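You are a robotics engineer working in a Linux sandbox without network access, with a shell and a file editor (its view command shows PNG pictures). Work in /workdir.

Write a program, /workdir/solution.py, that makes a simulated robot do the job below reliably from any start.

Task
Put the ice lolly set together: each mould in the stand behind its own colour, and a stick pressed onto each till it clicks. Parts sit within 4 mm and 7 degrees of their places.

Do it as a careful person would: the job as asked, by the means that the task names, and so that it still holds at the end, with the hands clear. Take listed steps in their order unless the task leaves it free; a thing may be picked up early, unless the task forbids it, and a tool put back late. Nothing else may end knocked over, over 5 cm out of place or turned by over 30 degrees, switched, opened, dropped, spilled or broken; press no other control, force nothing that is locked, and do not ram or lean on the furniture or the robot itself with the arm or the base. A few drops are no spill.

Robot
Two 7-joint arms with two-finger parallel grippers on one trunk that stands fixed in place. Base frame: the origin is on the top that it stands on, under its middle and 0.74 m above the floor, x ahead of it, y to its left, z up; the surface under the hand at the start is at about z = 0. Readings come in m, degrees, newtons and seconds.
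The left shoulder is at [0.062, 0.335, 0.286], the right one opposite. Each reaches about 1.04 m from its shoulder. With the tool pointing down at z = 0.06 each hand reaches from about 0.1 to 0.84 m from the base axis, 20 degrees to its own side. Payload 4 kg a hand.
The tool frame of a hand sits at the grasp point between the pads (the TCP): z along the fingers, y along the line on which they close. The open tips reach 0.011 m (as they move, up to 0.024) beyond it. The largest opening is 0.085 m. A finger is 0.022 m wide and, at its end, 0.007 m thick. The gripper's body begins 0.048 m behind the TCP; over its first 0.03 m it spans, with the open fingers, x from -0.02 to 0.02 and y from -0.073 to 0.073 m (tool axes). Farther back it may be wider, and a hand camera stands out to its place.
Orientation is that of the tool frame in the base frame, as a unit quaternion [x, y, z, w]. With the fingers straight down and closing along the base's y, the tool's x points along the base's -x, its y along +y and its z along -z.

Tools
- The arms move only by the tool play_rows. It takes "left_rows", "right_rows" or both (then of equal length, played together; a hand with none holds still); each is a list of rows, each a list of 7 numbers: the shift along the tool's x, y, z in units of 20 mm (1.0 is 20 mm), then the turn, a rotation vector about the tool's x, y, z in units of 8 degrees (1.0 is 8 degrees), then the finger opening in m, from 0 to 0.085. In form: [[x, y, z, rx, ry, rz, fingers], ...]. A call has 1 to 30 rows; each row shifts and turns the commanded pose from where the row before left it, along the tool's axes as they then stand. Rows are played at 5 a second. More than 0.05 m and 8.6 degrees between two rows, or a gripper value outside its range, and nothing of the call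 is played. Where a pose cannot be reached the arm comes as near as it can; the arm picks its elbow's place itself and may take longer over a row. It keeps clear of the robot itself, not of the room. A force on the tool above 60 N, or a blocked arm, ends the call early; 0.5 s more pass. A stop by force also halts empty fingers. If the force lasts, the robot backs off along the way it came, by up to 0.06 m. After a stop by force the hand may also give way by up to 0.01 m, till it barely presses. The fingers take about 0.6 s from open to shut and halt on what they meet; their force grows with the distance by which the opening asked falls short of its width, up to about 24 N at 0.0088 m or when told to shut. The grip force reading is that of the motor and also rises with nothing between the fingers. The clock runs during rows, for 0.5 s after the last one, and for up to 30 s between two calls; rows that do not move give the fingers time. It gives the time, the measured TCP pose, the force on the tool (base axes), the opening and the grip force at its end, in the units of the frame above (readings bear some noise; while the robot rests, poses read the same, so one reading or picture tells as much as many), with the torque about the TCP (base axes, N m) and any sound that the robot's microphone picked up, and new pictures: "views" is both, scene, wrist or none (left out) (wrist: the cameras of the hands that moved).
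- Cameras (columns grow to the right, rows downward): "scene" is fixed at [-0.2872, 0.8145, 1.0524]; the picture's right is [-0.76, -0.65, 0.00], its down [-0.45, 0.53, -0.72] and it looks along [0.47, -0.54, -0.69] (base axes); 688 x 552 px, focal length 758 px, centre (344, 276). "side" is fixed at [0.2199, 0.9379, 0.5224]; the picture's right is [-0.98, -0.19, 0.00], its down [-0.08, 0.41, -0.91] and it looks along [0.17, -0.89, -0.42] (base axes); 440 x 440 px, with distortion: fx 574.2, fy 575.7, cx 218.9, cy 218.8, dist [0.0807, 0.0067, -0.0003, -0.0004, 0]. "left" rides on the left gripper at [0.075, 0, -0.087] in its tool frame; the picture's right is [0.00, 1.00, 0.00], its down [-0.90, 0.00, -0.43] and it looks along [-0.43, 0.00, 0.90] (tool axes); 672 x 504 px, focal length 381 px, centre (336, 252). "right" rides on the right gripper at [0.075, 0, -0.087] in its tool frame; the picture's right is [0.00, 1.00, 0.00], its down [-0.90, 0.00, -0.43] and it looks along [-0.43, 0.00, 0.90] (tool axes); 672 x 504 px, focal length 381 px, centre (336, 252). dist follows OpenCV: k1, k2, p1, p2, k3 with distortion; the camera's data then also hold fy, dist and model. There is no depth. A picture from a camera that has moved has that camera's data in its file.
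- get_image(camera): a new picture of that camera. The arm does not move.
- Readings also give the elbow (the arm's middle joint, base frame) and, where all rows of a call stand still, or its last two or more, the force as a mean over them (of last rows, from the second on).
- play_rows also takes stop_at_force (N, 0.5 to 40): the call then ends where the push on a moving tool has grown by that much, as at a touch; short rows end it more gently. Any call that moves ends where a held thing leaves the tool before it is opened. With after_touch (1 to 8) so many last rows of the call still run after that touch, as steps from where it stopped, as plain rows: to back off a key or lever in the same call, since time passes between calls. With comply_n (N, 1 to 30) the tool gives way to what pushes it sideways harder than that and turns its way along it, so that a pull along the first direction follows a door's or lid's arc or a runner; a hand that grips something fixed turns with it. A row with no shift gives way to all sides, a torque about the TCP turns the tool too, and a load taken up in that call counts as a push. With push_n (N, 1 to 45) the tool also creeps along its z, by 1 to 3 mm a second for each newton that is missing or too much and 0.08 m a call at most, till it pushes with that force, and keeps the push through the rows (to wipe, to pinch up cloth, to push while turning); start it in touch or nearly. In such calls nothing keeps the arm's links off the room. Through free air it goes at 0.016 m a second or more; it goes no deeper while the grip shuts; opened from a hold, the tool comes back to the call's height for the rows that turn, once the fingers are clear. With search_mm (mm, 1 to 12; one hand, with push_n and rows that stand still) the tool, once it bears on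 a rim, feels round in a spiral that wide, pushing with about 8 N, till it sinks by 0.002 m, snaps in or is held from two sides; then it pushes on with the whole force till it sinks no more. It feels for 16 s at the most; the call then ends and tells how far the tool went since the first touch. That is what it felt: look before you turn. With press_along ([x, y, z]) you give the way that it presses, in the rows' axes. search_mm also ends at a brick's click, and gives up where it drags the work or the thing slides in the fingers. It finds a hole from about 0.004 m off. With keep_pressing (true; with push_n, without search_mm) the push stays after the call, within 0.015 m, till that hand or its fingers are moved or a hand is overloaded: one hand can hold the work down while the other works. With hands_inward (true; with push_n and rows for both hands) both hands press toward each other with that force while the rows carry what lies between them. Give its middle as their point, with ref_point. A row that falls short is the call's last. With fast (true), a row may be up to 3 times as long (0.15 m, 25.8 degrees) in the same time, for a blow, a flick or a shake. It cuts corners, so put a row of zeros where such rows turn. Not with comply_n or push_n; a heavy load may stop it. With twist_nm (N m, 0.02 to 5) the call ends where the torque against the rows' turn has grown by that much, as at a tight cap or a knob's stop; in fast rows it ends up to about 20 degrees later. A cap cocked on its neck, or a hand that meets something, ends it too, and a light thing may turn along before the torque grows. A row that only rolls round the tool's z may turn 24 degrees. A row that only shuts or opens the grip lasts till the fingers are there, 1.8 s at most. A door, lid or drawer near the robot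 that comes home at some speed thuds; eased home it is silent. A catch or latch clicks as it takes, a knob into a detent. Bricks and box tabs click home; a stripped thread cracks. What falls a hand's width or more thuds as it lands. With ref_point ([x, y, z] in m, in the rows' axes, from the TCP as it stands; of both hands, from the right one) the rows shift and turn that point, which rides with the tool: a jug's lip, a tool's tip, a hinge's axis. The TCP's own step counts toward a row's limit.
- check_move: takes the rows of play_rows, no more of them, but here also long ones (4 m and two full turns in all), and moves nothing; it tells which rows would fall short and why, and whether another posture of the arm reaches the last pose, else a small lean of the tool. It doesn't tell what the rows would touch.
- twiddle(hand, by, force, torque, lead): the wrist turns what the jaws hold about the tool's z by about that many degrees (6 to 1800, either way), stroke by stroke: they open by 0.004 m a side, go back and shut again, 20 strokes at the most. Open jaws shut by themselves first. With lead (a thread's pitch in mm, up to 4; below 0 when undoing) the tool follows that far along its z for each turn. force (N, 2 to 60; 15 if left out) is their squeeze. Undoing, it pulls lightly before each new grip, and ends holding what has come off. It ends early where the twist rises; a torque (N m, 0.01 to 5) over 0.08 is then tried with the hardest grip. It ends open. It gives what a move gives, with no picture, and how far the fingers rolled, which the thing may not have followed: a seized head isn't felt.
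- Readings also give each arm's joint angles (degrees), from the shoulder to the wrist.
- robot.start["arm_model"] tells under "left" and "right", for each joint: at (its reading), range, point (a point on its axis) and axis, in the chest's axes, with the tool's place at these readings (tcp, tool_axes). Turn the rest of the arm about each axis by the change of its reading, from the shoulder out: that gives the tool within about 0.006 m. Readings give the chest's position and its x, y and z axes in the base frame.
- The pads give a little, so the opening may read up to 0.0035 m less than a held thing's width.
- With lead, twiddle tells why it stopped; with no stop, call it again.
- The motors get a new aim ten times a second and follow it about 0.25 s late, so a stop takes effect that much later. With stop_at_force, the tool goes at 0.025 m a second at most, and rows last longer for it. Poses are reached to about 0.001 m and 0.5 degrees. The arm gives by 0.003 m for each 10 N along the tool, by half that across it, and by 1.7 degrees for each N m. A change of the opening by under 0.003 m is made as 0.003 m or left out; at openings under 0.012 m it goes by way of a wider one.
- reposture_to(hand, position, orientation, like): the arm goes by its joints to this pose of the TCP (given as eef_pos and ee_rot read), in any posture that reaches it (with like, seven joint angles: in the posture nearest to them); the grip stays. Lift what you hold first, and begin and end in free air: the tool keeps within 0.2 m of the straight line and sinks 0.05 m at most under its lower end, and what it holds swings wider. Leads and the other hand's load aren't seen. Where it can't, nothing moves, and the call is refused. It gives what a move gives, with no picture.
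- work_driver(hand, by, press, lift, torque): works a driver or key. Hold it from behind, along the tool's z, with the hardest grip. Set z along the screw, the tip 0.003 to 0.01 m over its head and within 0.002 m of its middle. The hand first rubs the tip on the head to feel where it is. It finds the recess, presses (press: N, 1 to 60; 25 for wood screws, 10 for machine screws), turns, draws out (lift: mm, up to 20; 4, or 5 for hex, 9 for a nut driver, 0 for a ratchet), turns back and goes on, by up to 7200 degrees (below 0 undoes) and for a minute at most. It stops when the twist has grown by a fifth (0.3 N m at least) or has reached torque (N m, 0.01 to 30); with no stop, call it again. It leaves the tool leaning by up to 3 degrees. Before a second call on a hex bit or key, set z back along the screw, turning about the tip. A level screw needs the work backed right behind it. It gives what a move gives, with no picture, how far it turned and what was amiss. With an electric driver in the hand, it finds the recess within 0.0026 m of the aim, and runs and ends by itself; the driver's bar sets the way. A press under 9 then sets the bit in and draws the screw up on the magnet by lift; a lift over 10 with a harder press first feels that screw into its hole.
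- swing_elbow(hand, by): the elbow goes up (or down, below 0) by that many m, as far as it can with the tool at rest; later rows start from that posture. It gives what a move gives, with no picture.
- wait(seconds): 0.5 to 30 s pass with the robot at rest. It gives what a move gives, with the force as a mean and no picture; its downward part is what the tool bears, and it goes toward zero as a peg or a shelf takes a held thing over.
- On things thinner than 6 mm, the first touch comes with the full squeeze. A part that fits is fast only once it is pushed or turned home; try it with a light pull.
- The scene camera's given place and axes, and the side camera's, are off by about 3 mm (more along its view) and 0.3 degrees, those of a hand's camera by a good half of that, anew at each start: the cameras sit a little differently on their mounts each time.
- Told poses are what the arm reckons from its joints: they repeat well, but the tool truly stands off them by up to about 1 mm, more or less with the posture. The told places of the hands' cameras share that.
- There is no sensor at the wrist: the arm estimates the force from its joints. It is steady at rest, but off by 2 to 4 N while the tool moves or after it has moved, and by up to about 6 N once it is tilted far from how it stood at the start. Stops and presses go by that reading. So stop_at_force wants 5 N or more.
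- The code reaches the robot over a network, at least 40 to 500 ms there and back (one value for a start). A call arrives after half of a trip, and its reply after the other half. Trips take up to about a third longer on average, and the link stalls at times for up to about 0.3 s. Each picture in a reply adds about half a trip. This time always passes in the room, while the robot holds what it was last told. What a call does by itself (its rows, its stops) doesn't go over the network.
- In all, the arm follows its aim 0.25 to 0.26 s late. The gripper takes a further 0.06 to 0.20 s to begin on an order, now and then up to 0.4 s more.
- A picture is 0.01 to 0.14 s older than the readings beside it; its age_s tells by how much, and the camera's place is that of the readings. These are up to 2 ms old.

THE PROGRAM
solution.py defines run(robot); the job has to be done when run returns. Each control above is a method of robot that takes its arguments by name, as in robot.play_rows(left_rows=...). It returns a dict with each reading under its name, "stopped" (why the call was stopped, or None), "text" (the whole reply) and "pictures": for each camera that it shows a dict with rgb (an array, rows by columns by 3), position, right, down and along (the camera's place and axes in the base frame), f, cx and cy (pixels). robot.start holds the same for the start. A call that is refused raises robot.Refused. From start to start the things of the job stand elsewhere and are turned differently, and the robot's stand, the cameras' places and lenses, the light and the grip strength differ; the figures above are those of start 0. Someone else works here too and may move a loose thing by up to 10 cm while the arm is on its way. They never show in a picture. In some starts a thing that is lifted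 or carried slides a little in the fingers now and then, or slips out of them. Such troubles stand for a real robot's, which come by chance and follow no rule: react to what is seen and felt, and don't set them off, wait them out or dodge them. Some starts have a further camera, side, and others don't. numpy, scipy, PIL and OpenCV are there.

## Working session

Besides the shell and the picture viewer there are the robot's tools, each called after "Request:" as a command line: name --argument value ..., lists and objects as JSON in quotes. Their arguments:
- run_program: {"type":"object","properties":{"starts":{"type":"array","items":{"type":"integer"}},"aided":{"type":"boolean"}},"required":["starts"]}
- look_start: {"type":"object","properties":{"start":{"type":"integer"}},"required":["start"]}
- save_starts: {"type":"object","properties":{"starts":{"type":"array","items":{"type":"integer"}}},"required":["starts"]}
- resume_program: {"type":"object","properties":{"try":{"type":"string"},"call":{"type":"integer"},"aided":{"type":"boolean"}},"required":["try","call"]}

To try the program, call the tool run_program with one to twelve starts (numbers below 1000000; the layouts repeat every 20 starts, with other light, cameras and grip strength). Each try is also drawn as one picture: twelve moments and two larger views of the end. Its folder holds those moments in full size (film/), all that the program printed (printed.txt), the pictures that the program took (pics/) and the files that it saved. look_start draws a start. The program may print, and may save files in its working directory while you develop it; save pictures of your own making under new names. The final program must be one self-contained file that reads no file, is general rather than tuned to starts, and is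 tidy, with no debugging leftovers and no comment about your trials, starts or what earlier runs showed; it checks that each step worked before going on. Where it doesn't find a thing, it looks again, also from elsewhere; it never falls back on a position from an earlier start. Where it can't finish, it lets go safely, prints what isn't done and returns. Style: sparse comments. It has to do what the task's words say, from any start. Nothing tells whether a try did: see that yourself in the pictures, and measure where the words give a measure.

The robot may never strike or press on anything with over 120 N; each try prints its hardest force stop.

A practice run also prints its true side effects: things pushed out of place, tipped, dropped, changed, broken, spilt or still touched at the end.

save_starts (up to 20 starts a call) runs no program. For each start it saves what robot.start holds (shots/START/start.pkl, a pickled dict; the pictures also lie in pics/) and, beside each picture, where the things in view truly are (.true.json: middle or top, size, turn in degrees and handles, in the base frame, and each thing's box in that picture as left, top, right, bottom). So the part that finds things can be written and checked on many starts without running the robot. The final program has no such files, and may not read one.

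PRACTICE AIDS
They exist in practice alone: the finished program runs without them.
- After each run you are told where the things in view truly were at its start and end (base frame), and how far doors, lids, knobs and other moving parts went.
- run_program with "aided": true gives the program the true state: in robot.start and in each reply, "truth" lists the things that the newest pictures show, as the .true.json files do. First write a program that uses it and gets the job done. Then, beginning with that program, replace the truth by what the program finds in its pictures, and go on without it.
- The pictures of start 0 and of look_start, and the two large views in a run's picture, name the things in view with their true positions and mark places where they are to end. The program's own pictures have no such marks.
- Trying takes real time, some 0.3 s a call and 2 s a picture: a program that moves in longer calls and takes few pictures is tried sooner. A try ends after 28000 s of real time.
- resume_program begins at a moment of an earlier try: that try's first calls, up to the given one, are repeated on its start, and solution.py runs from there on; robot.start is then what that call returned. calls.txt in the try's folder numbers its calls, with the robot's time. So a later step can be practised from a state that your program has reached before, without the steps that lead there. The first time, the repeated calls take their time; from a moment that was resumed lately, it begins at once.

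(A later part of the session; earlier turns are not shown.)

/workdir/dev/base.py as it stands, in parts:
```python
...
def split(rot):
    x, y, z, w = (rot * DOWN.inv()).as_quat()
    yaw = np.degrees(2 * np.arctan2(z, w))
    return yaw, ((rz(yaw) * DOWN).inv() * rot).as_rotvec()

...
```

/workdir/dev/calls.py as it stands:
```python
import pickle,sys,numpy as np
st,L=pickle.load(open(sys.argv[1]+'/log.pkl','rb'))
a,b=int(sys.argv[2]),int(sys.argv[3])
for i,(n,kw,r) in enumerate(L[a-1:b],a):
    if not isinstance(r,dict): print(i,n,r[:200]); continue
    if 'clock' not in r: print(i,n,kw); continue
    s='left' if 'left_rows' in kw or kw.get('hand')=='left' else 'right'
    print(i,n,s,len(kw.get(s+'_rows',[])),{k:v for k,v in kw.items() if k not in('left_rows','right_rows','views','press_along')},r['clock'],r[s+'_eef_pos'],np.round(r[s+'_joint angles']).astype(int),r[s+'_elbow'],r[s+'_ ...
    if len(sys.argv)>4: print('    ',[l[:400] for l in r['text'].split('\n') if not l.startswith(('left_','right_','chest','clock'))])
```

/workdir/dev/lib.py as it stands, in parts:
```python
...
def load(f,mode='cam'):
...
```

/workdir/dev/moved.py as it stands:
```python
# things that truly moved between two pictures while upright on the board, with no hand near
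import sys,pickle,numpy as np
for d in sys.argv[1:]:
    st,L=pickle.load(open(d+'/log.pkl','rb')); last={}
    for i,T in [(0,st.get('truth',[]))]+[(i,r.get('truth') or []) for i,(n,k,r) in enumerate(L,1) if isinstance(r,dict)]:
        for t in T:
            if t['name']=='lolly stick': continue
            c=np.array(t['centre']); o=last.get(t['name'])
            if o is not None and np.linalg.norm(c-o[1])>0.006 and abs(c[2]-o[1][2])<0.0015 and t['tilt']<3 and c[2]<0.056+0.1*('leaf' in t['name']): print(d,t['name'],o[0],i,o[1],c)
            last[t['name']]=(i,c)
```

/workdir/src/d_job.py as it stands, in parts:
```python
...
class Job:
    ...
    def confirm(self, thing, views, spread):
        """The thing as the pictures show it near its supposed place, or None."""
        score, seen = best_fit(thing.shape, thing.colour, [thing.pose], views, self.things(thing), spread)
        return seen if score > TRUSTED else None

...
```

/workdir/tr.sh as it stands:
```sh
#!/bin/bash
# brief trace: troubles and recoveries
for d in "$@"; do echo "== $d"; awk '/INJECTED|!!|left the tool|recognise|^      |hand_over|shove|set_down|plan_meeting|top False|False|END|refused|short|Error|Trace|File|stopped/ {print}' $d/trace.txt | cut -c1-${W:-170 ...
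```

```bash
cd /workdir && W=190 ./tr.sh runs/018_start147 | head -60
```

```text
== runs/018_start147
  [11] recognise 3.6s views 4 spots 0 order rygp [0.56, 0.55, 0.62, 0.62, 0.53, 0.52, 0.53, 0.54, 0.06, 0.08, 0.07, 0.06, 0.0, 0.0, 0.0, 0.0, 0.51, 0.47, 0.5, 0.52] parts 8
   INJECTED DROP
   [65] play_rows the held thing left the tool {}
  !! [65] go Trouble('a part slipped out of the fingers')
  [74] recognise 4.9s views 4 spots 1 order rygp [0.34, 0.46, 0.61, 0.68, 0.52, 0.54, 0.54, 0.56, 0.0, 0.0, 0.0, 0.0, 0.07, 0.15, 0.54, 0.56]
      red (0.3255,0.1249,0.0467) yaw 92 tilt 40 err [-0.5  0.9 -1.3] tilt 38 parts 8
  [81] recognise 8.4s views 7 spots 1 order rygp [0.3, 0.47, 0.61, 0.68, 0.52, 0.54, 0.54, 0.56, 0.0, 0.0, 0.0, 0.0, 0.12, 0.14, 0.55, 0.55]
      red (0.3259,0.1245,0.0490) yaw -87 tilt 39 err [-0.1  0.5  1. ] tilt 38 parts 8
   INJECTED DROP
   [104] play_rows the held thing left the tool {}
  !! [104] go Trouble('a part slipped out of the fingers')
  [114] recognise 15.1s views 4 spots 2 order rygp [0.37, 0.47, 0.62, 0.67, 0.52, 0.5, 0.05, 0.56, 0.12, 0.14, 0.0, 0.0, 0.04, 0.07, 0.08, 0.07, 0.08, 0.06, 0.05, 0.11, 0.08, 0.27, 0.25, 0.3
      white (0.2589,-0.2221,0.0232) yaw 62 tilt 149 err [ -1.1  34.9 -39.8] tilt 0 dyaw 59.7 parts 7
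  [121] recognise 25.2s views 7 spots 2 order rygp [0.34, 0.4, 0.56, 0.59, 0.51, 0.5, 0.05, 0.56, 0.1, 0.12, 0.0, 0.0, 0.1, 0.08, 0.08, 0.07, 0.09, 0.09, 0.04, 0.04, 0.07, 0.06, 0.21, 0.2, 0
      white (0.3212,0.0429,0.1054) yaw -99 tilt 86 err [0.2 0.9 0.4] tilt 86 parts 7
  [141] recognise 27.0s views 15 spots 2 order rygp [0.35, 0.45, 0.49, 0.54, 0.48, 0.47, 0.05, 0.5, 0.1, 0.13, 0.0, 0.0, 0.08, 0.06, 0.09, 0.09, 0.05, 0.05, 0.03, 0.04, 0.11, 0.16, 0.08, 0.0
  [149] recognise 33.2s views 18 spots 2 order rygp [0.35, 0.41, 0.54, 0.58, 0.46, 0.47, 0.04, 0.49, 0.1, 0.13, 0.0, 0.0, 0.08, 0.06, 0.09, 0.09, 0.05, 0.05, 0.04, 0.03, 0.13, 0.14, 0.04, 0.
  !! [156] refresh Trouble('a thing is not where it was')
   INJECTED DROP
   [166] play_rows the held thing left the tool {'heard': 'thud, thud'}
  !! [166] go Trouble('a part slipped out of the fingers')
  [170] recognise 9.6s views 4 spots 2 order rygp [0.11, 0.33, 0.46, 0.61, 0.64, 0.49, 0.05, 0.07, 0.58, 0.0, 0.0, 0.0, 0.0, 0.46, 0.1, 0.1, 0.55, 0.55, 0.1, 0.1, 0.21, 0.19, 0.24, 0.26]
      white (0.3003,0.1779,0.0296) yaw 84 tilt 111 err [-0.7  0.9  1.6] tilt 107
      white (0.3384,-0.2516,0.0755) yaw 30 tilt 142 err [-61.6   1.4  12.5] tilt 0 dyaw 27.6 parts 8
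  [176] recognise 10.7s views 7 spots 2 order rygp [0.27, 0.45, 0.61, 0.64, 0.49, 0.05, 0.07, 0.58, 0.0, 0.0, 0.0, 0.0, 0.51, 0.51, 0.1, 0.1, 0.21, 0.19, 0.24, 0.26]
      white (0.3005,0.1778,0.0287) yaw -82 tilt 107 err [-0.5  0.8  0.7] tilt 107
      white (0.3384,-0.2516,0.0755) yaw 30 tilt 142 err [-61.6   1.4  12.5] tilt 0 dyaw 27.6 parts 8
  [182] recognise 15.3s views 10 spots 2 order rygp [0.29, 0.46, 0.67, 0.71, 0.48, 0.02, 0.04, 0.49, 0.0, 0.0, 0.0, 0.0, 0.51, 0.51, 0.1, 0.11, 0.06, 0.07, 0.11, 0.13]
      white (0.3005,0.1778,0.0287) yaw -82 tilt 107 err [-0.5  0.8  0.7] tilt 107 parts 7
  [189] recognise 23.9s views 13 spots 2 order rygp [0.33, 0.46, 0.67, 0.71, 0.47, 0.01, 0.02, 0.48, 0.0, 0.0, 0.0, 0.0, 0.09, 0.1, 0.51, 0.51, 0.09, 0.1, 0.05, 0.04, 0.07, 0.08]
      white (0.3005,0.1778,0.0287) yaw -82 tilt 107 err [-0.5  0.8  0.7] tilt 107 parts 7
  [212] recognise 32.3s views 21 spots 2 order rygp [0.33, 0.47, 0.63, 0.68, 0.48, 0.01, 0.02, 0.48, 0.0, 0.0, 0.0, 0.0, 0.5, 0.5, 0.13, 0.06, 0.03, 0.04, 0.08, 0.13]
      white (0.3006,0.1775,0.0282) yaw -82 tilt 108 err [-0.4  0.5  0.2] tilt 107 parts 7
664s [212] pick white right w 0.050 cost 2.0 top False lean 3 open 0.072
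  [219] plan_meeting 1.5s (0.3500,-0.0800,0.2000) yaw 120 tilt 111
710s [219] hand_over right
  [231] hand_over 0.4s [-67   1 -43  98   1  81  24] [ 18  27 -13 104 -44  54  -9]
  [235] seat_stick 0.0s False dz [ 0.7 -0.2 44.3] 
  !! [237] refresh Trouble('a thing is not where it was')
  [250] recognise 10.9s views 4 spots 1 order rygp [0.22, 0.43, 0.54, 0.67, 0.7, 0.49, 0.04, 0.04, 0.56, 0.05, 0.0, 0.0, 0.0, 0.0, 0.0, 0.0, 0.0, 0.0, 0.0, 0.0, 0.0, 0.23, 0.22, 0.12, 0.12, 
      white (0.2674,-0.2987,0.0169) yaw 125 tilt 147 err [  7.4 -41.7 -46.1] tilt 0 dyaw -56.9 parts 6
  [260] recognise 16.6s views 7 spots 1 order rygp [0.41, 0.48, 0.6, 0.63, 0.48, 0.02, 0.01, 0.5, 0.05, 0.0, 0.0, 0.0, 0.0, 0.0, 0.0, 0.0, 0.0, 0.0, 0.0, 0.0, 0.11, 0.22, 0.12, 0.24, 0.06, 0
  [283] recognise 31.7s views 15 spots 1 order rygp [0.42, 0.49, 0.55, 0.59, 0.48, 0.02, 0.02, 0.48, 0.09, 0.0, 0.0, 0.0, 0.0, 0.0, 0.0, 0.0, 0.0, 0.0, 0.0, 0.0, 0.14, 0.09, 0.15, 0.12, 0.05
  !! [286] refresh Trouble('a thing is not where it was')
  [299] recognise 13.4s views 4 spots 1 order rygp [0.02, 0.48, 0.55, 0.63, 0.67, 0.51, 0.05, 0.05, 0.56, 0.06, 0.07, 0.0, 0.0, 0.0, 0.0, 0.0, 0.0, 0.0, 0.0, 0.0, 0.0, 0.0, 0.0, 0.0, 0.0, 0.
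      white (0.2747,-0.2905,0.0233) yaw -21 tilt 121 err [ 14.7 -33.5 -39.7] tilt 0 dyaw -23.5 parts 5
  [309] recognise 20.9s views 7 spots 1 order rygp [0.45, 0.5, 0.65, 0.68, 0.48, 0.02, 0.02, 0.5, 0.06, 0.07, 0.0, 0.0, 0.0, 0.0, 0.0, 0.0, 0.0, 0.0, 0.0, 0.0, 0.0, 0.0, 0.0, 0.0, 0.12, 0.22
  [332] recognise 41.0s views 15 spots 1 order rygp [0.47, 0.52, 0.62, 0.66, 0.49, 0.02, 0.02, 0.5, 0.13, 0.09, 0.01, 0.0, 0.0, 0.0, 0.0, 0.0, 0.0, 0.0, 0.0, 0.0, 0.0, 0.0, 0.0, 0.0, 0.0, 0.
   INJECTED DROP
   [333] play_rows the held thing left the tool {}
  !! [333] go Trouble('a part slipped out of the fingers')
  [345] recognise 10.8s views 4 spots 3 order rygp [0.48, 0.54, 0.67, 0.71, 0.5, 0.05, 0.05, 0.55, 0.05, 0.07, 0.0, 0.0, 0.0, 0.0, 0.17, 0.0, 0.49, 0.51, 0.36, 0.35, 0.37, 0.51, 0.19, 0.19, 
      red (0.5055,0.3940,0.0207) yaw 72 tilt 83 err [-0.5 -1.  -1.3] tilt 85
      yellow (0.2340,0.4832,0.0238) yaw 80 tilt 89 err [3.  0.2 3.8] tilt 88 parts 6
  [351] recognise 18.2s views 7 spots 4 order rygp [0.47, 0.53, 0.67, 0.71, 0.5, 0.05, 0.05, 0.55, 0.05, 0.07, 0.0, 0.0, 0.0, 0.0, 0.09, 0.0, 0.4, 0.41, 0.26, 0.45, 0.19, 0.19, 0.09, 0.07, 0
      red (0.5058,0.3948,0.0220) yaw 64 tilt 86 err [-0.2 -0.2 -0. ] tilt 85
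      yellow (0.2316,0.4846,0.0212) yaw -99 tilt 86 err [0.6 1.6 1.2] tilt 88
      white (0.5363,0.3806,0.0249) yaw 66 tilt 86 err [-0.7  0.6 -0.1] tilt 85 parts 7
  [360] recognise 27.2s views 10 spots 4 order rygp [0.46, 0.52, 0.67, 0.71, 0.5, 0.05, 0.05, 0.55, 0.05, 0.07, 0.0, 0.0, 0.0, 0.0, 0.09, 0.0, 0.4, 0.4, 0.4, 0.4, 0.0, 0.0, 0.45, 0.45, 0.19,
```

```bash
cd /workdir && python dev/moved.py runs/018_start146; W=190 ./tr.sh runs/018_start146 | head -50
```

```text
== runs/018_start146
  [10] recognise 3.9s views 4 spots 0 order rygp [0.52, 0.52, 0.57, 0.57, 0.55, 0.56, 0.54, 0.55, 0.0, 0.07, 0.1, 0.17, 0.0, 0.0, 0.0, 0.0, 0.48, 0.41, 0.49, 0.48] parts 8
   INJECTED DROP
   [47] play_rows the held thing left the tool {}
  !! [47] go Trouble('a part slipped out of the fingers')
  [56] recognise 4.7s views 4 spots 1 order rygp [0.44, 0.49, 0.55, 0.61, 0.51, 0.52, 0.5, 0.53, 0.0, 0.01, 0.1, 0.02, 0.0, 0.0, 0.5, 0.11, 0.51, 0.51]
      green (0.1782,0.2939,0.0266) yaw -83 tilt 88 err [-0.8  0.9 -1.4] tilt 88 parts 8
  [58] recognise 5.6s views 5 spots 1 order rygp [0.44, 0.48, 0.55, 0.61, 0.51, 0.52, 0.5, 0.53, 0.0, 0.0, 0.1, 0.02, 0.0, 0.0, 0.48, 0.11, 0.54, 0.54]
      green (0.1782,0.2933,0.0273) yaw -83 tilt 88 err [-0.8  0.3 -0.7] tilt 88 parts 8
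135s [58] pick green right w 0.024 cost 2.3 top False lean 2 open 0.046
  !! [60] route Trouble('the right hand has no clear way')
  !! [61] route Trouble('the right hand has no clear way')
  [70] recognise 6.4s views 4 spots 1 order rygp [0.44, 0.49, 0.59, 0.66, 0.53, 0.54, 0.53, 0.56, 0.0, 0.02, 0.09, 0.02, 0.0, 0.0, 0.46, 0.11, 0.45, 0.45]
      green (0.1791,0.2936,0.0266) yaw -84 tilt 89 err [ 0.1  0.6 -1.4] tilt 88 parts 8
  [72] recognise 6.9s views 5 spots 1 order rygp [0.43, 0.48, 0.59, 0.66, 0.53, 0.54, 0.53, 0.56, 0.0, 0.02, 0.09, 0.01, 0.0, 0.0, 0.46, 0.11, 0.49, 0.49]
      green (0.1782,0.2933,0.0282) yaw -83 tilt 88 err [-0.8  0.3  0.2] tilt 88 parts 8
186s [72] pick green right w 0.024 cost 2.0 top False lean 2 open 0.046
  !! [75] route Trouble('the right hand has no clear way')
  !! [76] route Trouble('the right hand has no clear way')
  [85] recognise 5.9s views 4 spots 1 order rygp [0.46, 0.51, 0.63, 0.7, 0.54, 0.56, 0.55, 0.58, 0.0, 0.02, 0.1, 0.03, 0.0, 0.0, 0.48, 0.11, 0.49, 0.49]
      green (0.1790,0.2942,0.0273) yaw -85 tilt 89 err [-0.   1.2 -0.7] tilt 88 parts 8
  [87] recognise 6.6s views 5 spots 1 order rygp [0.45, 0.5, 0.63, 0.7, 0.54, 0.56, 0.55, 0.58, 0.0, 0.02, 0.1, 0.03, 0.0, 0.0, 0.47, 0.11, 0.52, 0.52]
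      green (0.1784,0.2934,0.0282) yaw -83 tilt 88 err [-0.6  0.4  0.2] tilt 88 parts 8
239s [87] pick green right w 0.023 cost 2.3 top False lean 2 open 0.045
  [95] plan_meeting 3.5s (0.3500,-0.0800,0.2000) yaw 120 tilt 125
271s [95] hand_over right
  [106] hand_over 0.5s [-35   0  -9  98   0  82  26] [ 15  13 -43 114  11  32  -2]
   INJECTED DROP
   [139] play_rows the held thing left the tool {}
  !! [139] go Trouble('a part slipped out of the fingers')
  [148] recognise 1.6s views 4 spots 0 order rygp [0.39, 0.48, 0.58, 0.62, 0.53, 0.56, 0.54, 0.55, 0.0, 0.0, 0.01, 0.01] parts 8
   [158] play_rows stopped in row 5 (right hand): it sank and bears again, or is held fro {'heard': 'snap'}
   [174] play_rows stopped in row 5 (right hand): it sank and bears again, or is held fro {'heard': 'snap'}
   [190] play_rows stopped in row 5 (right hand): it sank and bears again, or is held fro {'heard': 'snap'}
   INJECTED DROP
   [199] play_rows the held thing left the tool {}
  !! [199] go Trouble('a part slipped out of the fingers')
  [209] recognise 10.8s views 4 spots 2 order rygp [0.39, 0.46, 0.66, 0.66, 0.01, 0.03, 0.04, 0.01, 0.49, 0.46, 0.45, 0.15, 0.05, 0.08, 0.04, 0.1, 0.09, 0.04, 0.05, 0.08, 0.05, 0.35, 0.37, 0
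      white (0.2696,-0.3026,0.0224) yaw -43 tilt 146 err [-130.4  -45.6  -40.6] tilt 1 dyaw -45.5 parts 7
  [217] recognise 17.0s views 7 spots 2 order rygp [0.36, 0.45, 0.6, 0.6, 0.01, 0.03, 0.04, 0.01, 0.43, 0.42, 0.43, 0.1, 0.1, 0.05, 0.07, 0.1, 0.11, 0.11, 0.03, 0.0, 0.39, 0.39, 0.05, 0.02, 
      white (0.4023,0.0433,0.0962) yaw -4 tilt 17 err [0.3 0.3 0.2] tilt 19 parts 7
  [237] recognise 32.0s views 15 spots 2 order rygp [0.37, 0.48, 0.54, 0.54, 0.01, 0.02, 0.02, 0.03, 0.44, 0.43, 0.43, 0.1, 0.16, 0.12, 0.17, 0.17, 0.09, 0.11, 0.03, 0.03, 0.38, 0.38, 0.17, 
      white (0.4023,0.0432,0.0962) yaw -4 tilt 17 err [0.3 0.2 0.2] tilt 19 parts 7
689s [242] set_down left
  !! [244] go Trouble('the left hand did not get where it was sent')
  [254] recognise 2.0s views 4 spots 0 order rygp [0.37, 0.36, 0.65, 0.65, 0.0, 0.02, 0.03, 0.01, 0.48, 0.49, 0.47, 0.01, 0.53] parts 7
   [263] play_rows stopped in row 5 (left hand): it sank and bears again, or is held from {'heard': 'snap'}
  [276] recognise 1.7s views 4 spots 0 order rygp [0.39, 0.51, 0.65, 0.65, 0.01, 0.03, 0.04, 0.0, 0.49, 0.5, 0.5, 0.43] parts 8
END [] 771.5 cpu 126
```

```bash
cd /workdir && cat > dev/track.py <<'E'
# track.py RUN key [a b]: true places over time
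import sys,pickle,numpy as np
st,L=pickle.load(open(sys.argv[1]+'/log.pkl','rb')); last=None
a,b=(int(sys.argv[3]),int(sys.argv[4])) if len(sys.argv)>3 else (0,10**6)
seen=[]
for i,T,c in [(0,st.get('truth',[]),0)]+[(i,r.get('truth') or [],r.get('clock')) for i,(n,k,r) in enumerate(L,1) if isinstance(r,dict)]:
    for t in T:
        if any(k in t['name'] for k in sys.argv[2].split(',')):
            v=np.r_[t['centre'],t['tilt']/1000]
            if not any(n==t['name'] and np.abs(v-o).max()<0.003 for n,o in seen[-12:]):
                seen.append((t['name'],v))
                if a<=i<=b: print(i,c,t['name'],t['centre'],t['yaw'],t['tilt'])
E
python dev/track.py runs/018_start146 stand; python dev/calls.py runs/018_start146 1 3 | cut -c1-200; python dev/track.py runs/018_start147 mould,'lolly stick' 60 345
```

```text
0 0 lolly stand [0.314, 0.044, 0.031] -5.0 0
243 691.6 lolly stand [0.324, 0.11, 0.033] 24.0 1
245 698.9 lolly stand [0.316, 0.125, 0.031] 17.0 0
1 play_rows left 27 {} 6.1 [0.38, 0.2905, 0.3395] [ 5  2 -2 99  0 80 -6] [0.074, 0.3338, 0.7061] [0.7, 0.3, 0.0] 0.0853 
2 get_image {'camera': 'left'}
3 play_rows right 29 {} 13.2 [0.3402, -0.4592, 0.3498] [-43   0 -18  98   0  82  25] [0.0561, -0.3341, 0.7069] [1.3, 2.3, -0.4] 0.0853 
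65 139.8 red lolly mould [0.326, 0.124, 0.048] -88.0 38
89 217.0 red lolly mould [0.319, 0.086, 0.16] -88.0 1
92 220.0 red lolly mould [0.321, 0.086, 0.11] -88.0 1
92 220.0 purple lolly mould [0.324, -0.076, 0.057] -89.0 0
95 225.5 red lolly mould [0.32, 0.086, 0.057] -88.0 1
104 243.2 lolly stick [0.321, 0.042, 0.105] -88.0 86
105 249.1 lolly stick [0.26, -0.257, 0.063] 2.0 0
155 467.5 red lolly mould [0.319, 0.092, 0.06] -88.0 10
155 467.5 yellow lolly mould [0.321, 0.036, 0.064] -88.0 5
155 467.5 green lolly mould [0.324, -0.017, 0.069] -88.0 4
155 467.5 purple lolly mould [0.325, -0.071, 0.073] -88.0 5
155 467.5 lolly stick [0.317, 0.079, 0.121] 92.0 112
155 467.5 lolly stick [0.32, 0.086, 0.17] -88.0 1
155 467.5 lolly stick [0.4, -0.253, 0.063] 2.0 0
157 473.5 yellow lolly mould [0.321, 0.033, 0.057] -88.0 0
157 473.5 green lolly mould [0.324, -0.021, 0.057] -88.0 0
157 473.5 purple lolly mould [0.325, -0.075, 0.057] -88.0 0
157 473.5 lolly stick [0.301, 0.177, 0.028] 99.0 107
157 473.5 lolly stick [0.341, -0.461, 0.304] -90.0 1
158 474.5 red lolly mould [0.32, 0.086, 0.057] -88.0 0
158 474.5 lolly stick [0.26, -0.257, 0.063] 2.0 0
158 474.5 lolly stick [0.341, -0.46, 0.312] -90.0 0
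162 484.3 lolly stick [0.38, -0.25, 0.302] -90.0 1
166 490.9 lolly stick [0.813, -0.993, -0.718] -75.0 107
220 718.5 lolly stick [0.331, 0.005, 0.193] 177.0 63
221 721.9 lolly stick [0.348, -0.075, 0.195] 106.0 42
221 721.9 lolly stick [0.4, -0.253, 0.063] 2.0 0
222 None yellow lolly mould [0.321, 0.033, 0.057] -88.0 0
222 None green lolly mould [0.324, -0.021, 0.057] -88.0 0
222 None purple lolly mould [0.325, -0.075, 0.057] -88.0 0
228 735.5 lolly stick [0.349, -0.079, 0.189] 106.0 39
232 749.6 lolly stick [0.321, 0.088, 0.157] 92.0 2
233 None red lolly mould [0.32, 0.086, 0.057] -88.0 0
233 None lolly stick [0.26, -0.257, 0.063] 2.0 0
234 750.8 lolly stick [0.319, 0.086, 0.16] 92.0 2
235 753.1 lolly stick [0.32, 0.086, 0.135] 92.0 2
235 753.1 lolly stick [0.811, -0.994, -0.72] -63.0 107
236 754.3 red lolly mould [0.32, 0.087, 0.085] -88.0 1
238 758.5 red lolly mould [0.382, 0.289, 0.217] -90.0 0
238 758.5 lolly stick [0.382, 0.289, 0.292] 90.0 2
238 758.5 lolly stick [0.4, -0.253, 0.063] 2.0 0
239 None yellow lolly mould [0.321, 0.033, 0.057] -88.0 0
239 None green lolly mould [0.324, -0.021, 0.057] -88.0 0
239 None purple lolly mould [0.325, -0.075, 0.057] -88.0 0
245 773.5 red lolly mould [0.342, 0.46, 0.226] -90.0 1
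245 773.5 lolly stick [0.341, 0.46, 0.302] 90.0 2
246 778.3 lolly stick [0.26, -0.257, 0.063] 2.0 0
261 850.0 red lolly mould [0.301, 0.451, 0.237] 0.0 0
261 850.0 lolly stick [0.301, 0.451, 0.312] -180.0 2
261 850.0 lolly stick [0.811, -0.994, -0.72] -63.0 107
266 866.5 red lolly mould [0.44, 0.199, 0.238] 150.0 0
266 866.5 lolly stick [0.44, 0.199, 0.313] -30.0 2
279 901.2 red lolly mould [0.422, 0.499, 0.237] -89.0 1
279 901.2 lolly stick [0.421, 0.5, 0.312] 90.0 2
279 901.2 lolly stick [0.4, -0.253, 0.063] 2.0 0
280 None yellow lolly mould [0.321, 0.033, 0.057] -88.0 0
280 None green lolly mould [0.324, -0.021, 0.057] -88.0 0
280 None purple lolly mould [0.325, -0.075, 0.057] -88.0 0
284 942.5 red lolly mould [0.321, 0.031, 0.135] -88.0 2
284 942.5 lolly stick [0.26, -0.257, 0.063] 2.0 0
284 942.5 lolly stick [0.32, 0.031, 0.17] 92.0 2
287 947.7 red lolly mould [0.379, 0.292, 0.248] -89.0 1
287 947.7 yellow lolly mould [0.38, 0.293, 0.171] -89.0 1
287 947.7 lolly stick [0.379, 0.292, 0.283] 91.0 1
287 947.7 lolly stick [0.811, -0.994, -0.72] -63.0 107
288 948.7 red lolly mould [0.381, 0.29, 0.257] -90.0 1
288 948.7 yellow lolly mould [0.381, 0.29, 0.18] -90.0 0
288 948.7 lolly stick [0.38, 0.29, 0.292] 90.0 1
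288 948.7 lolly stick [0.4, -0.253, 0.063] 2.0 0
289 None green lolly mould [0.324, -0.021, 0.057] -88.0 0
289 None purple lolly mould [0.325, -0.075, 0.057] -88.0 0
294 959.7 red lolly mould [0.341, 0.46, 0.268] -90.0 1
294 959.7 yellow lolly mould [0.342, 0.459, 0.19] -90.0 1
294 959.7 lolly stick [0.26, -0.257, 0.063] 2.0 0
294 959.7 lolly stick [0.341, 0.46, 0.303] 90.0 1
300 991.4 yellow lolly mould [0.342, 0.459, 0.187] -90.0 1
310 1043.4 red lolly mould [0.301, 0.452, 0.277] 0.0 1
310 1043.4 yellow lolly mould [0.231, 0.483, 0.02] -100.0 88
310 1043.4 lolly stick [0.3, 0.451, 0.312] 180.0 1
310 1043.4 lolly stick [0.811, -0.994, -0.72] -63.0 107
315 1059.9 red lolly mould [0.44, 0.199, 0.28] 150.0 1
315 1059.9 lolly stick [0.441, 0.199, 0.315] -30.0 1
315 1059.9 lolly stick [0.4, -0.253, 0.063] 2.0 0
316 1060.6 green lolly mould [0.324, -0.021, 0.057] -88.0 0
316 1060.6 purple lolly mould [0.325, -0.075, 0.057] -88.0 0
322 1078.5 red lolly mould [0.341, 0.46, 0.267] -90.0 1
322 1078.5 lolly stick [0.26, -0.257, 0.063] 2.0 0
322 1078.5 lolly stick [0.341, 0.46, 0.302] 90.0 1
328 1094.5 red lolly mould [0.421, 0.5, 0.277] -90.0 1
328 1094.5 lolly stick [0.421, 0.5, 0.312] 90.0 1
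329 None yellow lolly mould [0.231, 0.483, 0.02] -100.0 88
333 1133.7 red lolly mould [0.506, 0.395, 0.022] -114.0 85
333 1133.7 lolly stick [0.537, 0.38, 0.025] 66.0 85
333 1133.7 lolly stick [0.811, -0.994, -0.72] -63.0 107
```

View /workdir/runs/018_start146/film.png

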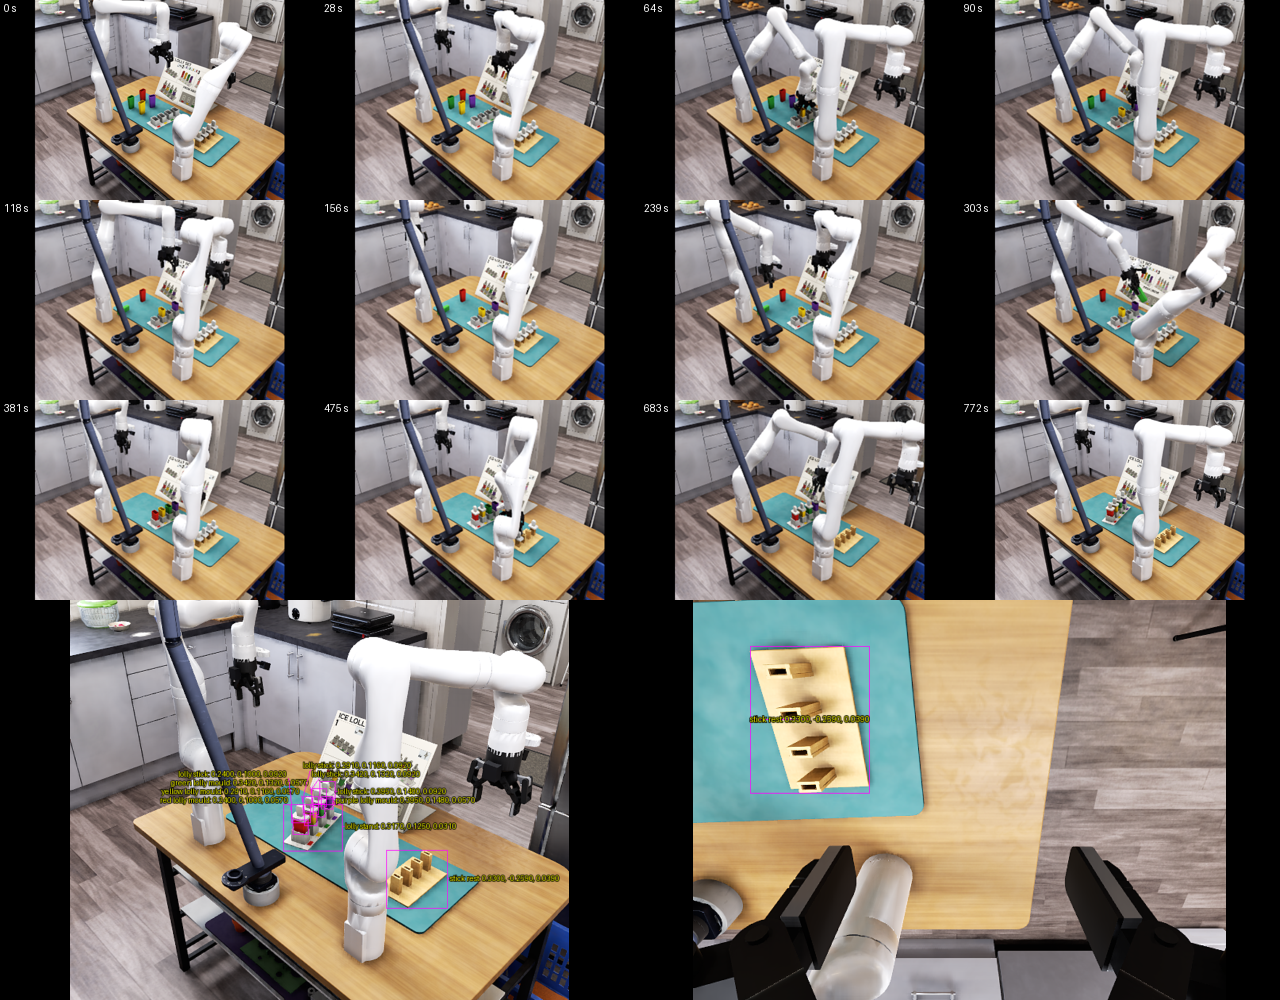

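```bash
cd /workdir && awk '/\[23[0-9]\]|\[24[0-5]\]/' runs/018_start146/trace.txt | cut -c1-200; echo; awk '/\[1(4[9]|5[0-9])\]|\[2(1[2-9]|2[0-9]|3[0-8])\]/' runs/018_start147/trace.txt | cut -c1-330; python dev/calls.py runs/018_start147 228 238 | cut -c1-200; ls runs/018_start147/pics | head -3
```

```text
  [237] recognise 32.0s views 15 spots 2 order rygp [0.37, 0.48, 0.54, 0.54, 0.01, 0.02, 0.02, 0.03, 0.44, 0.43, 0.43, 0.1, 0.16, 0.12, 0.17, 0.17, 0.09, 0.11, 0.03, 0.03, 0.38, 0.38, 0.17, 0.27, 0.04
  [237] plan_pick 0.4s white True
646s [237] pick white left w 0.012 cost 0.0 top True lean 16 open 0.034
  [239] refresh 0.0s white [0.39] err [0.8 0.7 0.2] tilt 19
  [242] pick 0.1s w 0.012 [37 40  4 85 -9 71 66]
689s [242] set_down left
  !! [244] go Trouble('the left hand did not get where it was sent')

  [149] recognise 33.2s views 18 spots 2 order rygp [0.35, 0.41, 0.54, 0.58, 0.46, 0.47, 0.04, 0.49, 0.1, 0.13, 0.0, 0.0, 0.08, 0.06, 0.09, 0.09, 0.05, 0.05, 0.04, 0.03, 0.13, 0.14, 0.04, 0.04, 0.15, 0.13] parts 6
  [149] plan_pick 0.0s white True
424s [149] pick white right w 0.012 cost 0.0 top True lean 0 open 0.034
  [151] refresh 0.0s white [0.45] err [-0.1  0.2 -0.2] tilt 0 dyaw -0.3
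  [154] pick 0.1s w 0.012 [  5  20 -11 129   8  31  69]
463s [154] place white right
  [156] measure_load 0.1s [ 0.9  0.2 37.6] [0.44, 0.42] err [1.1 0.3 0.9] tilt 1 dyaw -0.3
  !! [156] refresh Trouble('a thing is not where it was')
  [212] recognise 32.3s views 21 spots 2 order rygp [0.33, 0.47, 0.63, 0.68, 0.48, 0.01, 0.02, 0.48, 0.0, 0.0, 0.0, 0.0, 0.5, 0.5, 0.13, 0.06, 0.03, 0.04, 0.08, 0.13]
  [212] plan_pick 0.1s white True
664s [212] pick white right w 0.050 cost 2.0 top False lean 3 open 0.072
  [216] refresh 0.0s white [0.61] err [-0.5 -0.3  0.2] tilt 107
  [219] pick 0.2s w 0.0504 [ 38  61 -49  82  48  58   2]
  [219] plan_meeting 1.5s (0.3500,-0.0800,0.2000) yaw 120 tilt 111
710s [219] hand_over right
  [222] measure_load 0.1s [ 2.3 -0.1  6.8] [0.26, 0.3] err [-0.3  0.2 -0.1] tilt 42
  [224] refresh 0.0s white [0.52] err [1.9 1.9 1. ] tilt 41
  [231] hand_over 0.4s [-67   1 -43  98   1  81  24] [ 18  27 -13 104 -44  54  -9]
747s [231] place white left
  [233] measure_load 0.1s [ 1.2 -0.  46. ] [0.49, 0.43] err [-0.3  0.1  1.4] tilt 2 dyaw -0.2
  [233] refresh 0.0s red [0.54] err [-0.6  0.2 -0. ] tilt 0 dyaw -0.7
  [235] seat_stick 0.0s False dz [ 0.7 -0.2 44.3] 
  [237] measure_load 0.1s [ 1.2 -0.  46. ] [0.49, 0.47] err [0.1 0.2 1. ] tilt 2 dyaw -0.5
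  !! [237] refresh Trouble('a thing is not where it was')
228 play_rows right 1 {} 735.5 [0.349, -0.0804, 0.1994] [-35  47 -41 128 -59  47 -48] [0.305, -0.5132, 0.5739] [1.0, 1.1, 1.2] 0.0664 
229 play_rows right 5 {} 737.0 [0.3597, -0.1549, 0.2281] [-44  41 -36 123 -48  62 -55] [0.2541, -0.525, 0.6049] [2.8, 2.0, 0.8] 0.0664 
230 play_rows right 30 {} 743.7 [0.3401, -0.4594, 0.3501] [-77   1 -52  98   1  81  24] [0.0542, -0.3368, 0.7072] [0.8, 0.2, 0.6] 0.0664 
231 reposture_to right 0 {'hand': 'right', 'position': [0.34, -0.46, 0.35], 'like': [-25, 0, 0, 100, 0, 80, 25], 'orientation': [1.0, -6.123233995736766e-17, 0.0, 0.0]} 746.8 [0.3396, -0.4602, 0.3502]
232 play_rows left 11 {} 749.6 [0.3196, 0.0881, 0.2044] [ 40  14  -3 112   1  55 -46] [0.139, 0.2709, 0.695] [0.1, -1.0, 2.7] 0.012 
233 get_image {'camera': 'left'}
234 play_rows left 2 {} 750.8 [0.3181, 0.0861, 0.2078] [ 40  13  -3 111   1  56 -45] [0.137, 0.2721, 0.6948] [2.1, -0.3, -0.1] 0.012 
235 play_rows left 19 {'stop_at_force': 6} 753.1 [0.3188, 0.0859, 0.1823] [ 40  16  -3 114   1  51 -46] [0.15, 0.2609, 0.6912] [1.0, -0.8, 2.5] 0.012 stopped in row 9 (left hand): the force on the too
236 play_rows left 3 {} 754.3 [0.3177, 0.0869, 0.208] [ 41  13  -3 111   1  56 -46] [0.1358, 0.271, 0.6952] [0.6, -3.1, 1.0] 0.012 
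237 get_image {'camera': 'left'}
238 play_rows left 17 {} 758.5 [0.381, 0.2888, 0.3398] [19  2 12 99  0 80 -6] [0.0759, 0.3309, 0.706] [-0.7, -0.8, 1.4] 0.012 
000_left.json
000_left.png
000_right.json
```

```bash
cd /workdir && cat > dev/pics.py <<'E'
# pics.py RUN i j k ... : montage of logged pictures, cropped round the picture's middle
import sys,pickle,cv2,numpy as np
st,L=pickle.load(open(sys.argv[1]+'/log.pkl','rb'))
idx=[i for i,(n,k,r) in enumerate(L,1) if n=='get_image']
ims=[]
for a in map(int,sys.argv[2:]):
    i=max(j for j in idx if j<=a); p=list(L[i-1][2]['pictures'].values())[0]
    im=cv2.imdecode(p['rgb'],1)[...,::-1].copy(); cv2.putText(im,str(i),(5,25),0,.9,(255,0,255),2); ims.append(im)
while len(ims)%2: ims.append(ims[0]*0)
cv2.imwrite('m0.png',np.vstack([np.hstack(ims[k:k+2]) for k in range(0,len(ims),2)]))
E
python dev/pics.py runs/018_start147 222 228 233 237
```

```text
(no output)
```

View /workdir/m0.png

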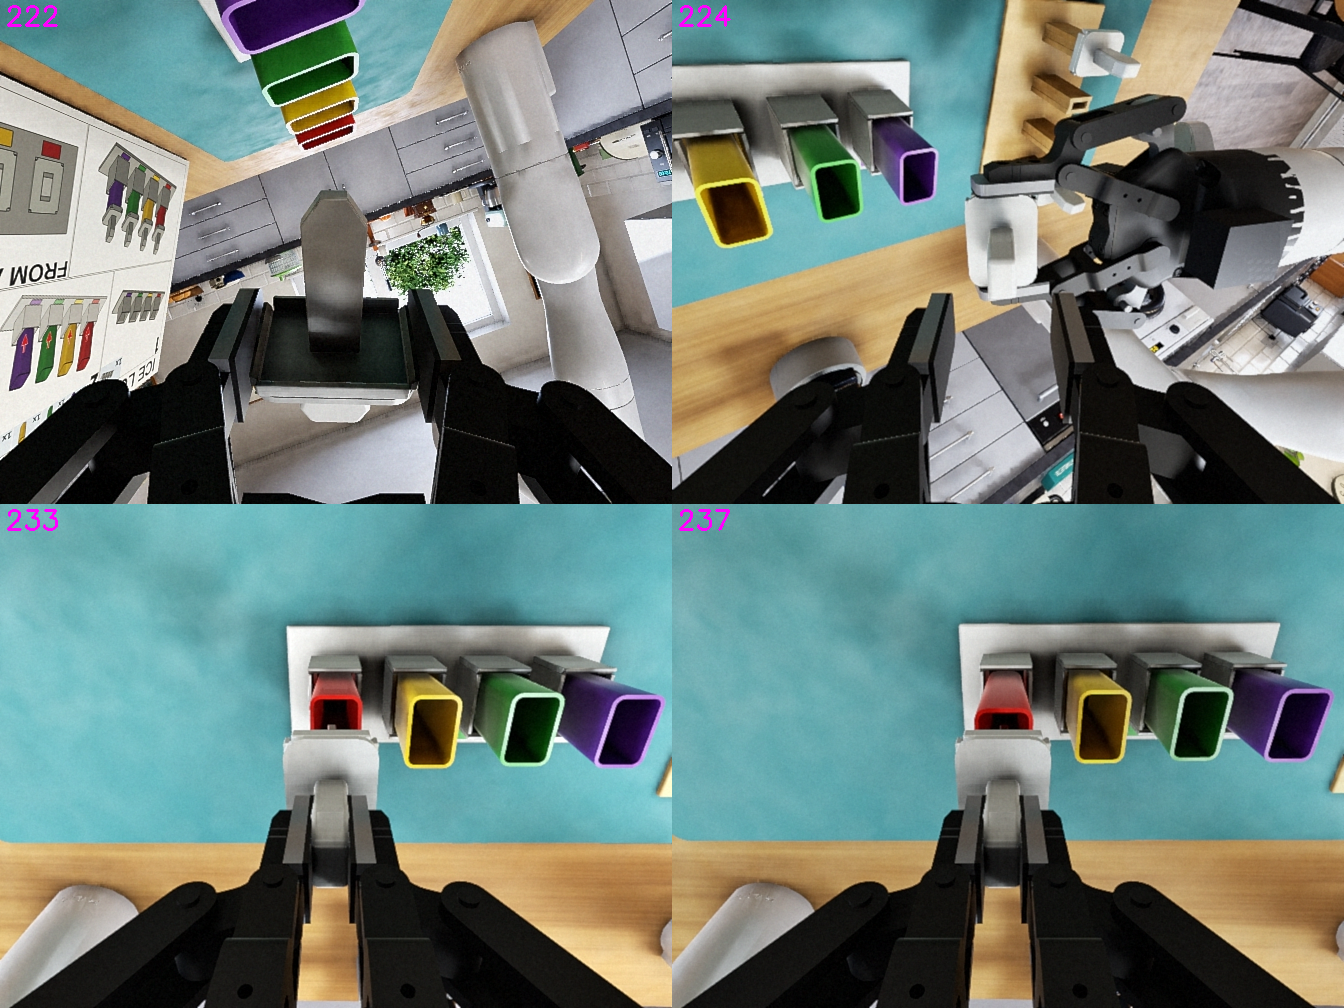

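```bash
cd /workdir && python dev/track.py runs/018_start141 'lolly stick',purple 138 150; python dev/pics.py runs/018_start141 147 149 151 153 155 207
```

```text
140 342.0 lolly stick [0.336, -0.047, 0.096] -82.0 19
141 345.8 purple lolly mould [0.328, -0.056, 0.057] -82.0 0
```

View /workdir/m0.png

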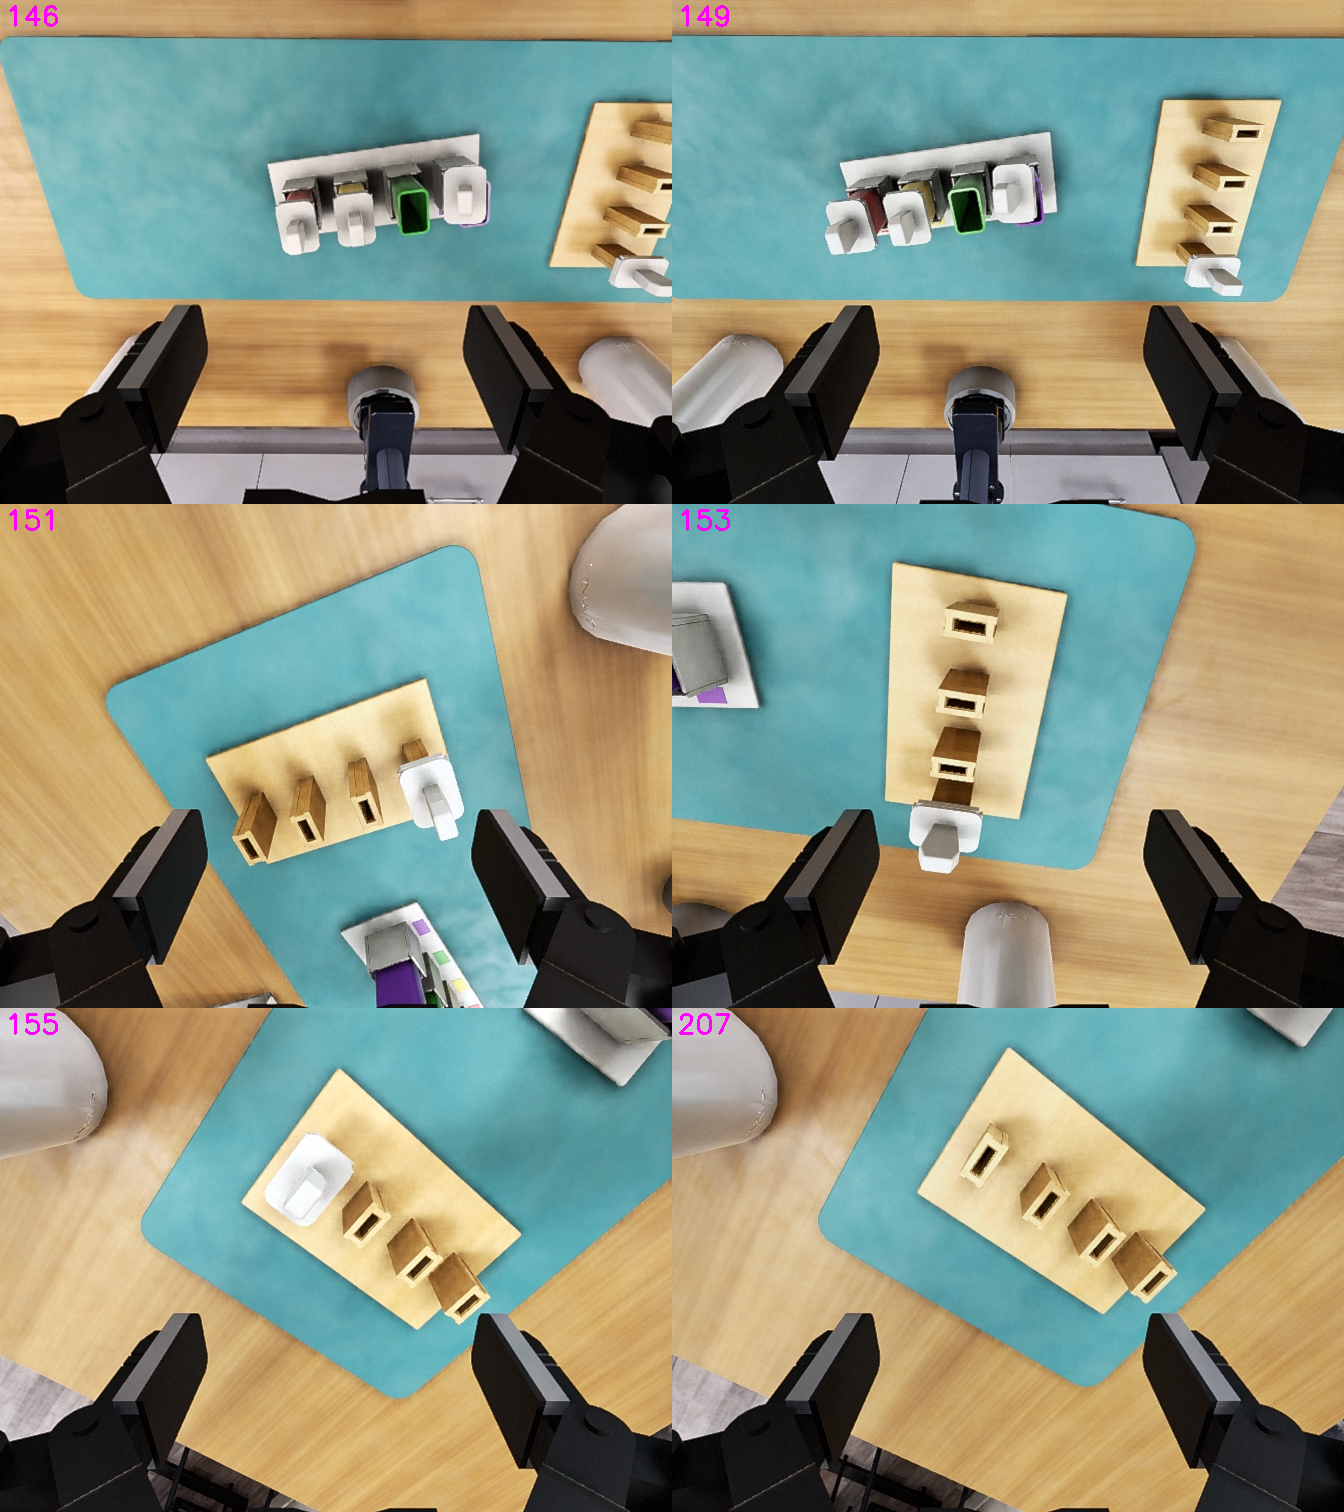

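```bash
cd /workdir
cat dev/surveys.py dev/colstat.py | head -80; ls runs | tr '\n' ' '
```

```text
# replays every recognise call of some runs that had a fallen part, and compares with the truth
exec(open('dev/lib.py').read())
import re
def truths(V):
    T={}
    for v in V:
        for t in v.truth:
            if 'mould' in t['name'] or t['name']=='lolly stick': T[(t['name'],*np.round(t['centre'],2))]=t
    return list(T.values())
def surveys(d):
    calls=[(int(a),int(b)) for a,b in re.findall(r'\[(\d+)\] recognise \S+ views (\d+)',open(d+'/trace.txt').read())]
    st,L=pickle.load(open(d+'/log.pkl','rb')); I=[i for i,e in enumerate(L,1) if e[0]=='get_image']; del L
    for n,k in calls: yield n,list(logviews(d,[i for i in I if i<=n][-k],n).values())
def job_for(d):
    class R: start=pickle.load(open(d+'/log.pkl','rb'))[0]
    return Job(R)
if __name__=='__main__':
  for d in sys.argv[1:]:
    j=job_for(d); print(d)
    for n,V in surveys(d):
        T=truths(V); t0=time.time()
        j.recognise(V); out=[]
        for t in T:
            col=t['name'].split()[0].replace('lolly','white')
            ps=[p for p in j.parts if p.colour==col]
            p=min(ps,key=lambda p:norm(p.pose.pos-t['centre']),default=None)
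            e=norm(p.pose.pos-t['centre'])*1e3 if p else 999
            if t['tilt']>4 or e>3: out.append(f"{col} t{t['tilt']}: "+(f"{e:.1f}mm t{p.pose.tilt:.0f} s{trust(p,V,j.things(p)):.2f} g{gap([p],j.things(p))*1e3:.0f}" if e<40 else 'MISSED'))
        for p in j.parts:
            if min(norm(p.pose.pos-t['centre']) for t in T)>0.04: out.append(f'FALSE {p.colour} {p.pose.pos}')
        if out: print(f'  [{n}] {len(V)}v {time.time()-t0:.0f}s',' | '.join(out),flush=True)
import sys,glob,pickle,json; sys.path.insert(0,'.')
exec(open('src/a_geom.py').read())
from dev.tools import proj,cam,montage
def things(T):
    out=[]
    for t in T:
        n=t['name']; c=np.array(t['centre']); R=turn('z',t['yaw'])
        if t['tilt']>3: continue
        if 'mould' in n: out.append(Thing(MOULD,Pose(c,R),n.split()[0]))
        elif n=='lolly stick': out.append(Thing(STICK,Pose(c,R),'stick'))
        elif 'stand' in n: out.append(Thing(STAND,Pose([*c[:2],0.008],R),'stand'))
        elif 'rest' in n: out.append(Thing(REST,Pose([*c[:2],0.008],R),'rest'))
        elif 'board' in n: out.append(Thing(BOARD,Pose([*c[:2],0],R@turn('z',90)),'teal'))
    return out
import collections
D=collections.defaultdict(list)
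pics=[]
for f in sorted(glob.glob('runs/005_*/log.pkl')):
    for e in pickle.load(open(f,'rb')):
        if e[0] in('survey','survey2','placed'): pics.append((f[9:15]+e[1],cam(e[2]),e[2]['truth']))
for s in range(20):
    d=pickle.load(open(f'shots/{s}/start.pkl','rb'))
    for c in('left','right'): pics.append((f's{s}{c}',d['pictures'][c],json.load(open(f'shots/{s}/pics/000_{c}.true.json'))['things']))
for name,c,T in pics:
    th=things(T); lab=np.zeros(c['rgb'].shape[:2],np.uint8)
    th.sort(key=lambda t:(t.colour!='teal',t.colour not in('stand','rest'),-norm(t.pose.pos-c['position'])))
    for i,t in enumerate(th):
        for s in t.shape.solids:
            P=t.pose(s.corners)
            if ((P-c['position'])@c['along']).min()<0.02: continue
            cv2.fillConvexPoly(lab,cv2.convexHull(proj(c,P).astype(np.int32)),i+1)
    lab[290:]=0
    row=[]
    for i,t in enumerate(th):
        m=cv2.erode((lab==i+1).astype(np.uint8),np.ones((7,7)))>0
        if m.sum()>50:
            px=c['rgb'][m]; hsv=cv2.cvtColor(px[None].astype(np.float32)/255,cv2.COLOR_RGB2HSV)[0]
            if t.colour=='red': hsv[:,0]=wrap(hsv[:,0])
            D[t.colour].append(np.percentile(hsv,[10,50,90],axis=0))
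for k,v in D.items():
    v=np.array(v); print(k,len(v))
    for j,n in enumerate('HSV'): print('  ',n,'p10 min/med',v[:,0,j].min().round(2),np.median(v[:,0,j]).round(2),'| p50 range',np.percentile(v[:,1,j],[0,10,50,90,100]).round(2),'| p90 med/max',np.median(v[:,2,j]).round(2),v[:,2,j].max().round(2))
montage([p[1]['rgb'][:300] for p in pics if not p[0].startswith('start')][:40:2]+[p[1]['rgb'][:300] for p in pics if p[0].startswith('start')][::3],4,scale=0.65)
005_start0 005_start1 005_start2 005_start3 005_start5 005_start6 008_start0 009_start1 009_start4 010_start102 010_start103 010_start105 010_start106 010_start107 010_start108 012_start105 013_start102 014_start109 014_start110 014_start111 014_start112 014_start113 014_start114 014_start115 014_start116 015_start113 016_start115 017_start100 017_start101 017_start104 017_start117 017_start118 017_start119 017_start135 018_start140 018_start141 018_start142 018_start143 018_start144 018_start145 018_start146 018_start147 018_start148 018_start149 
```

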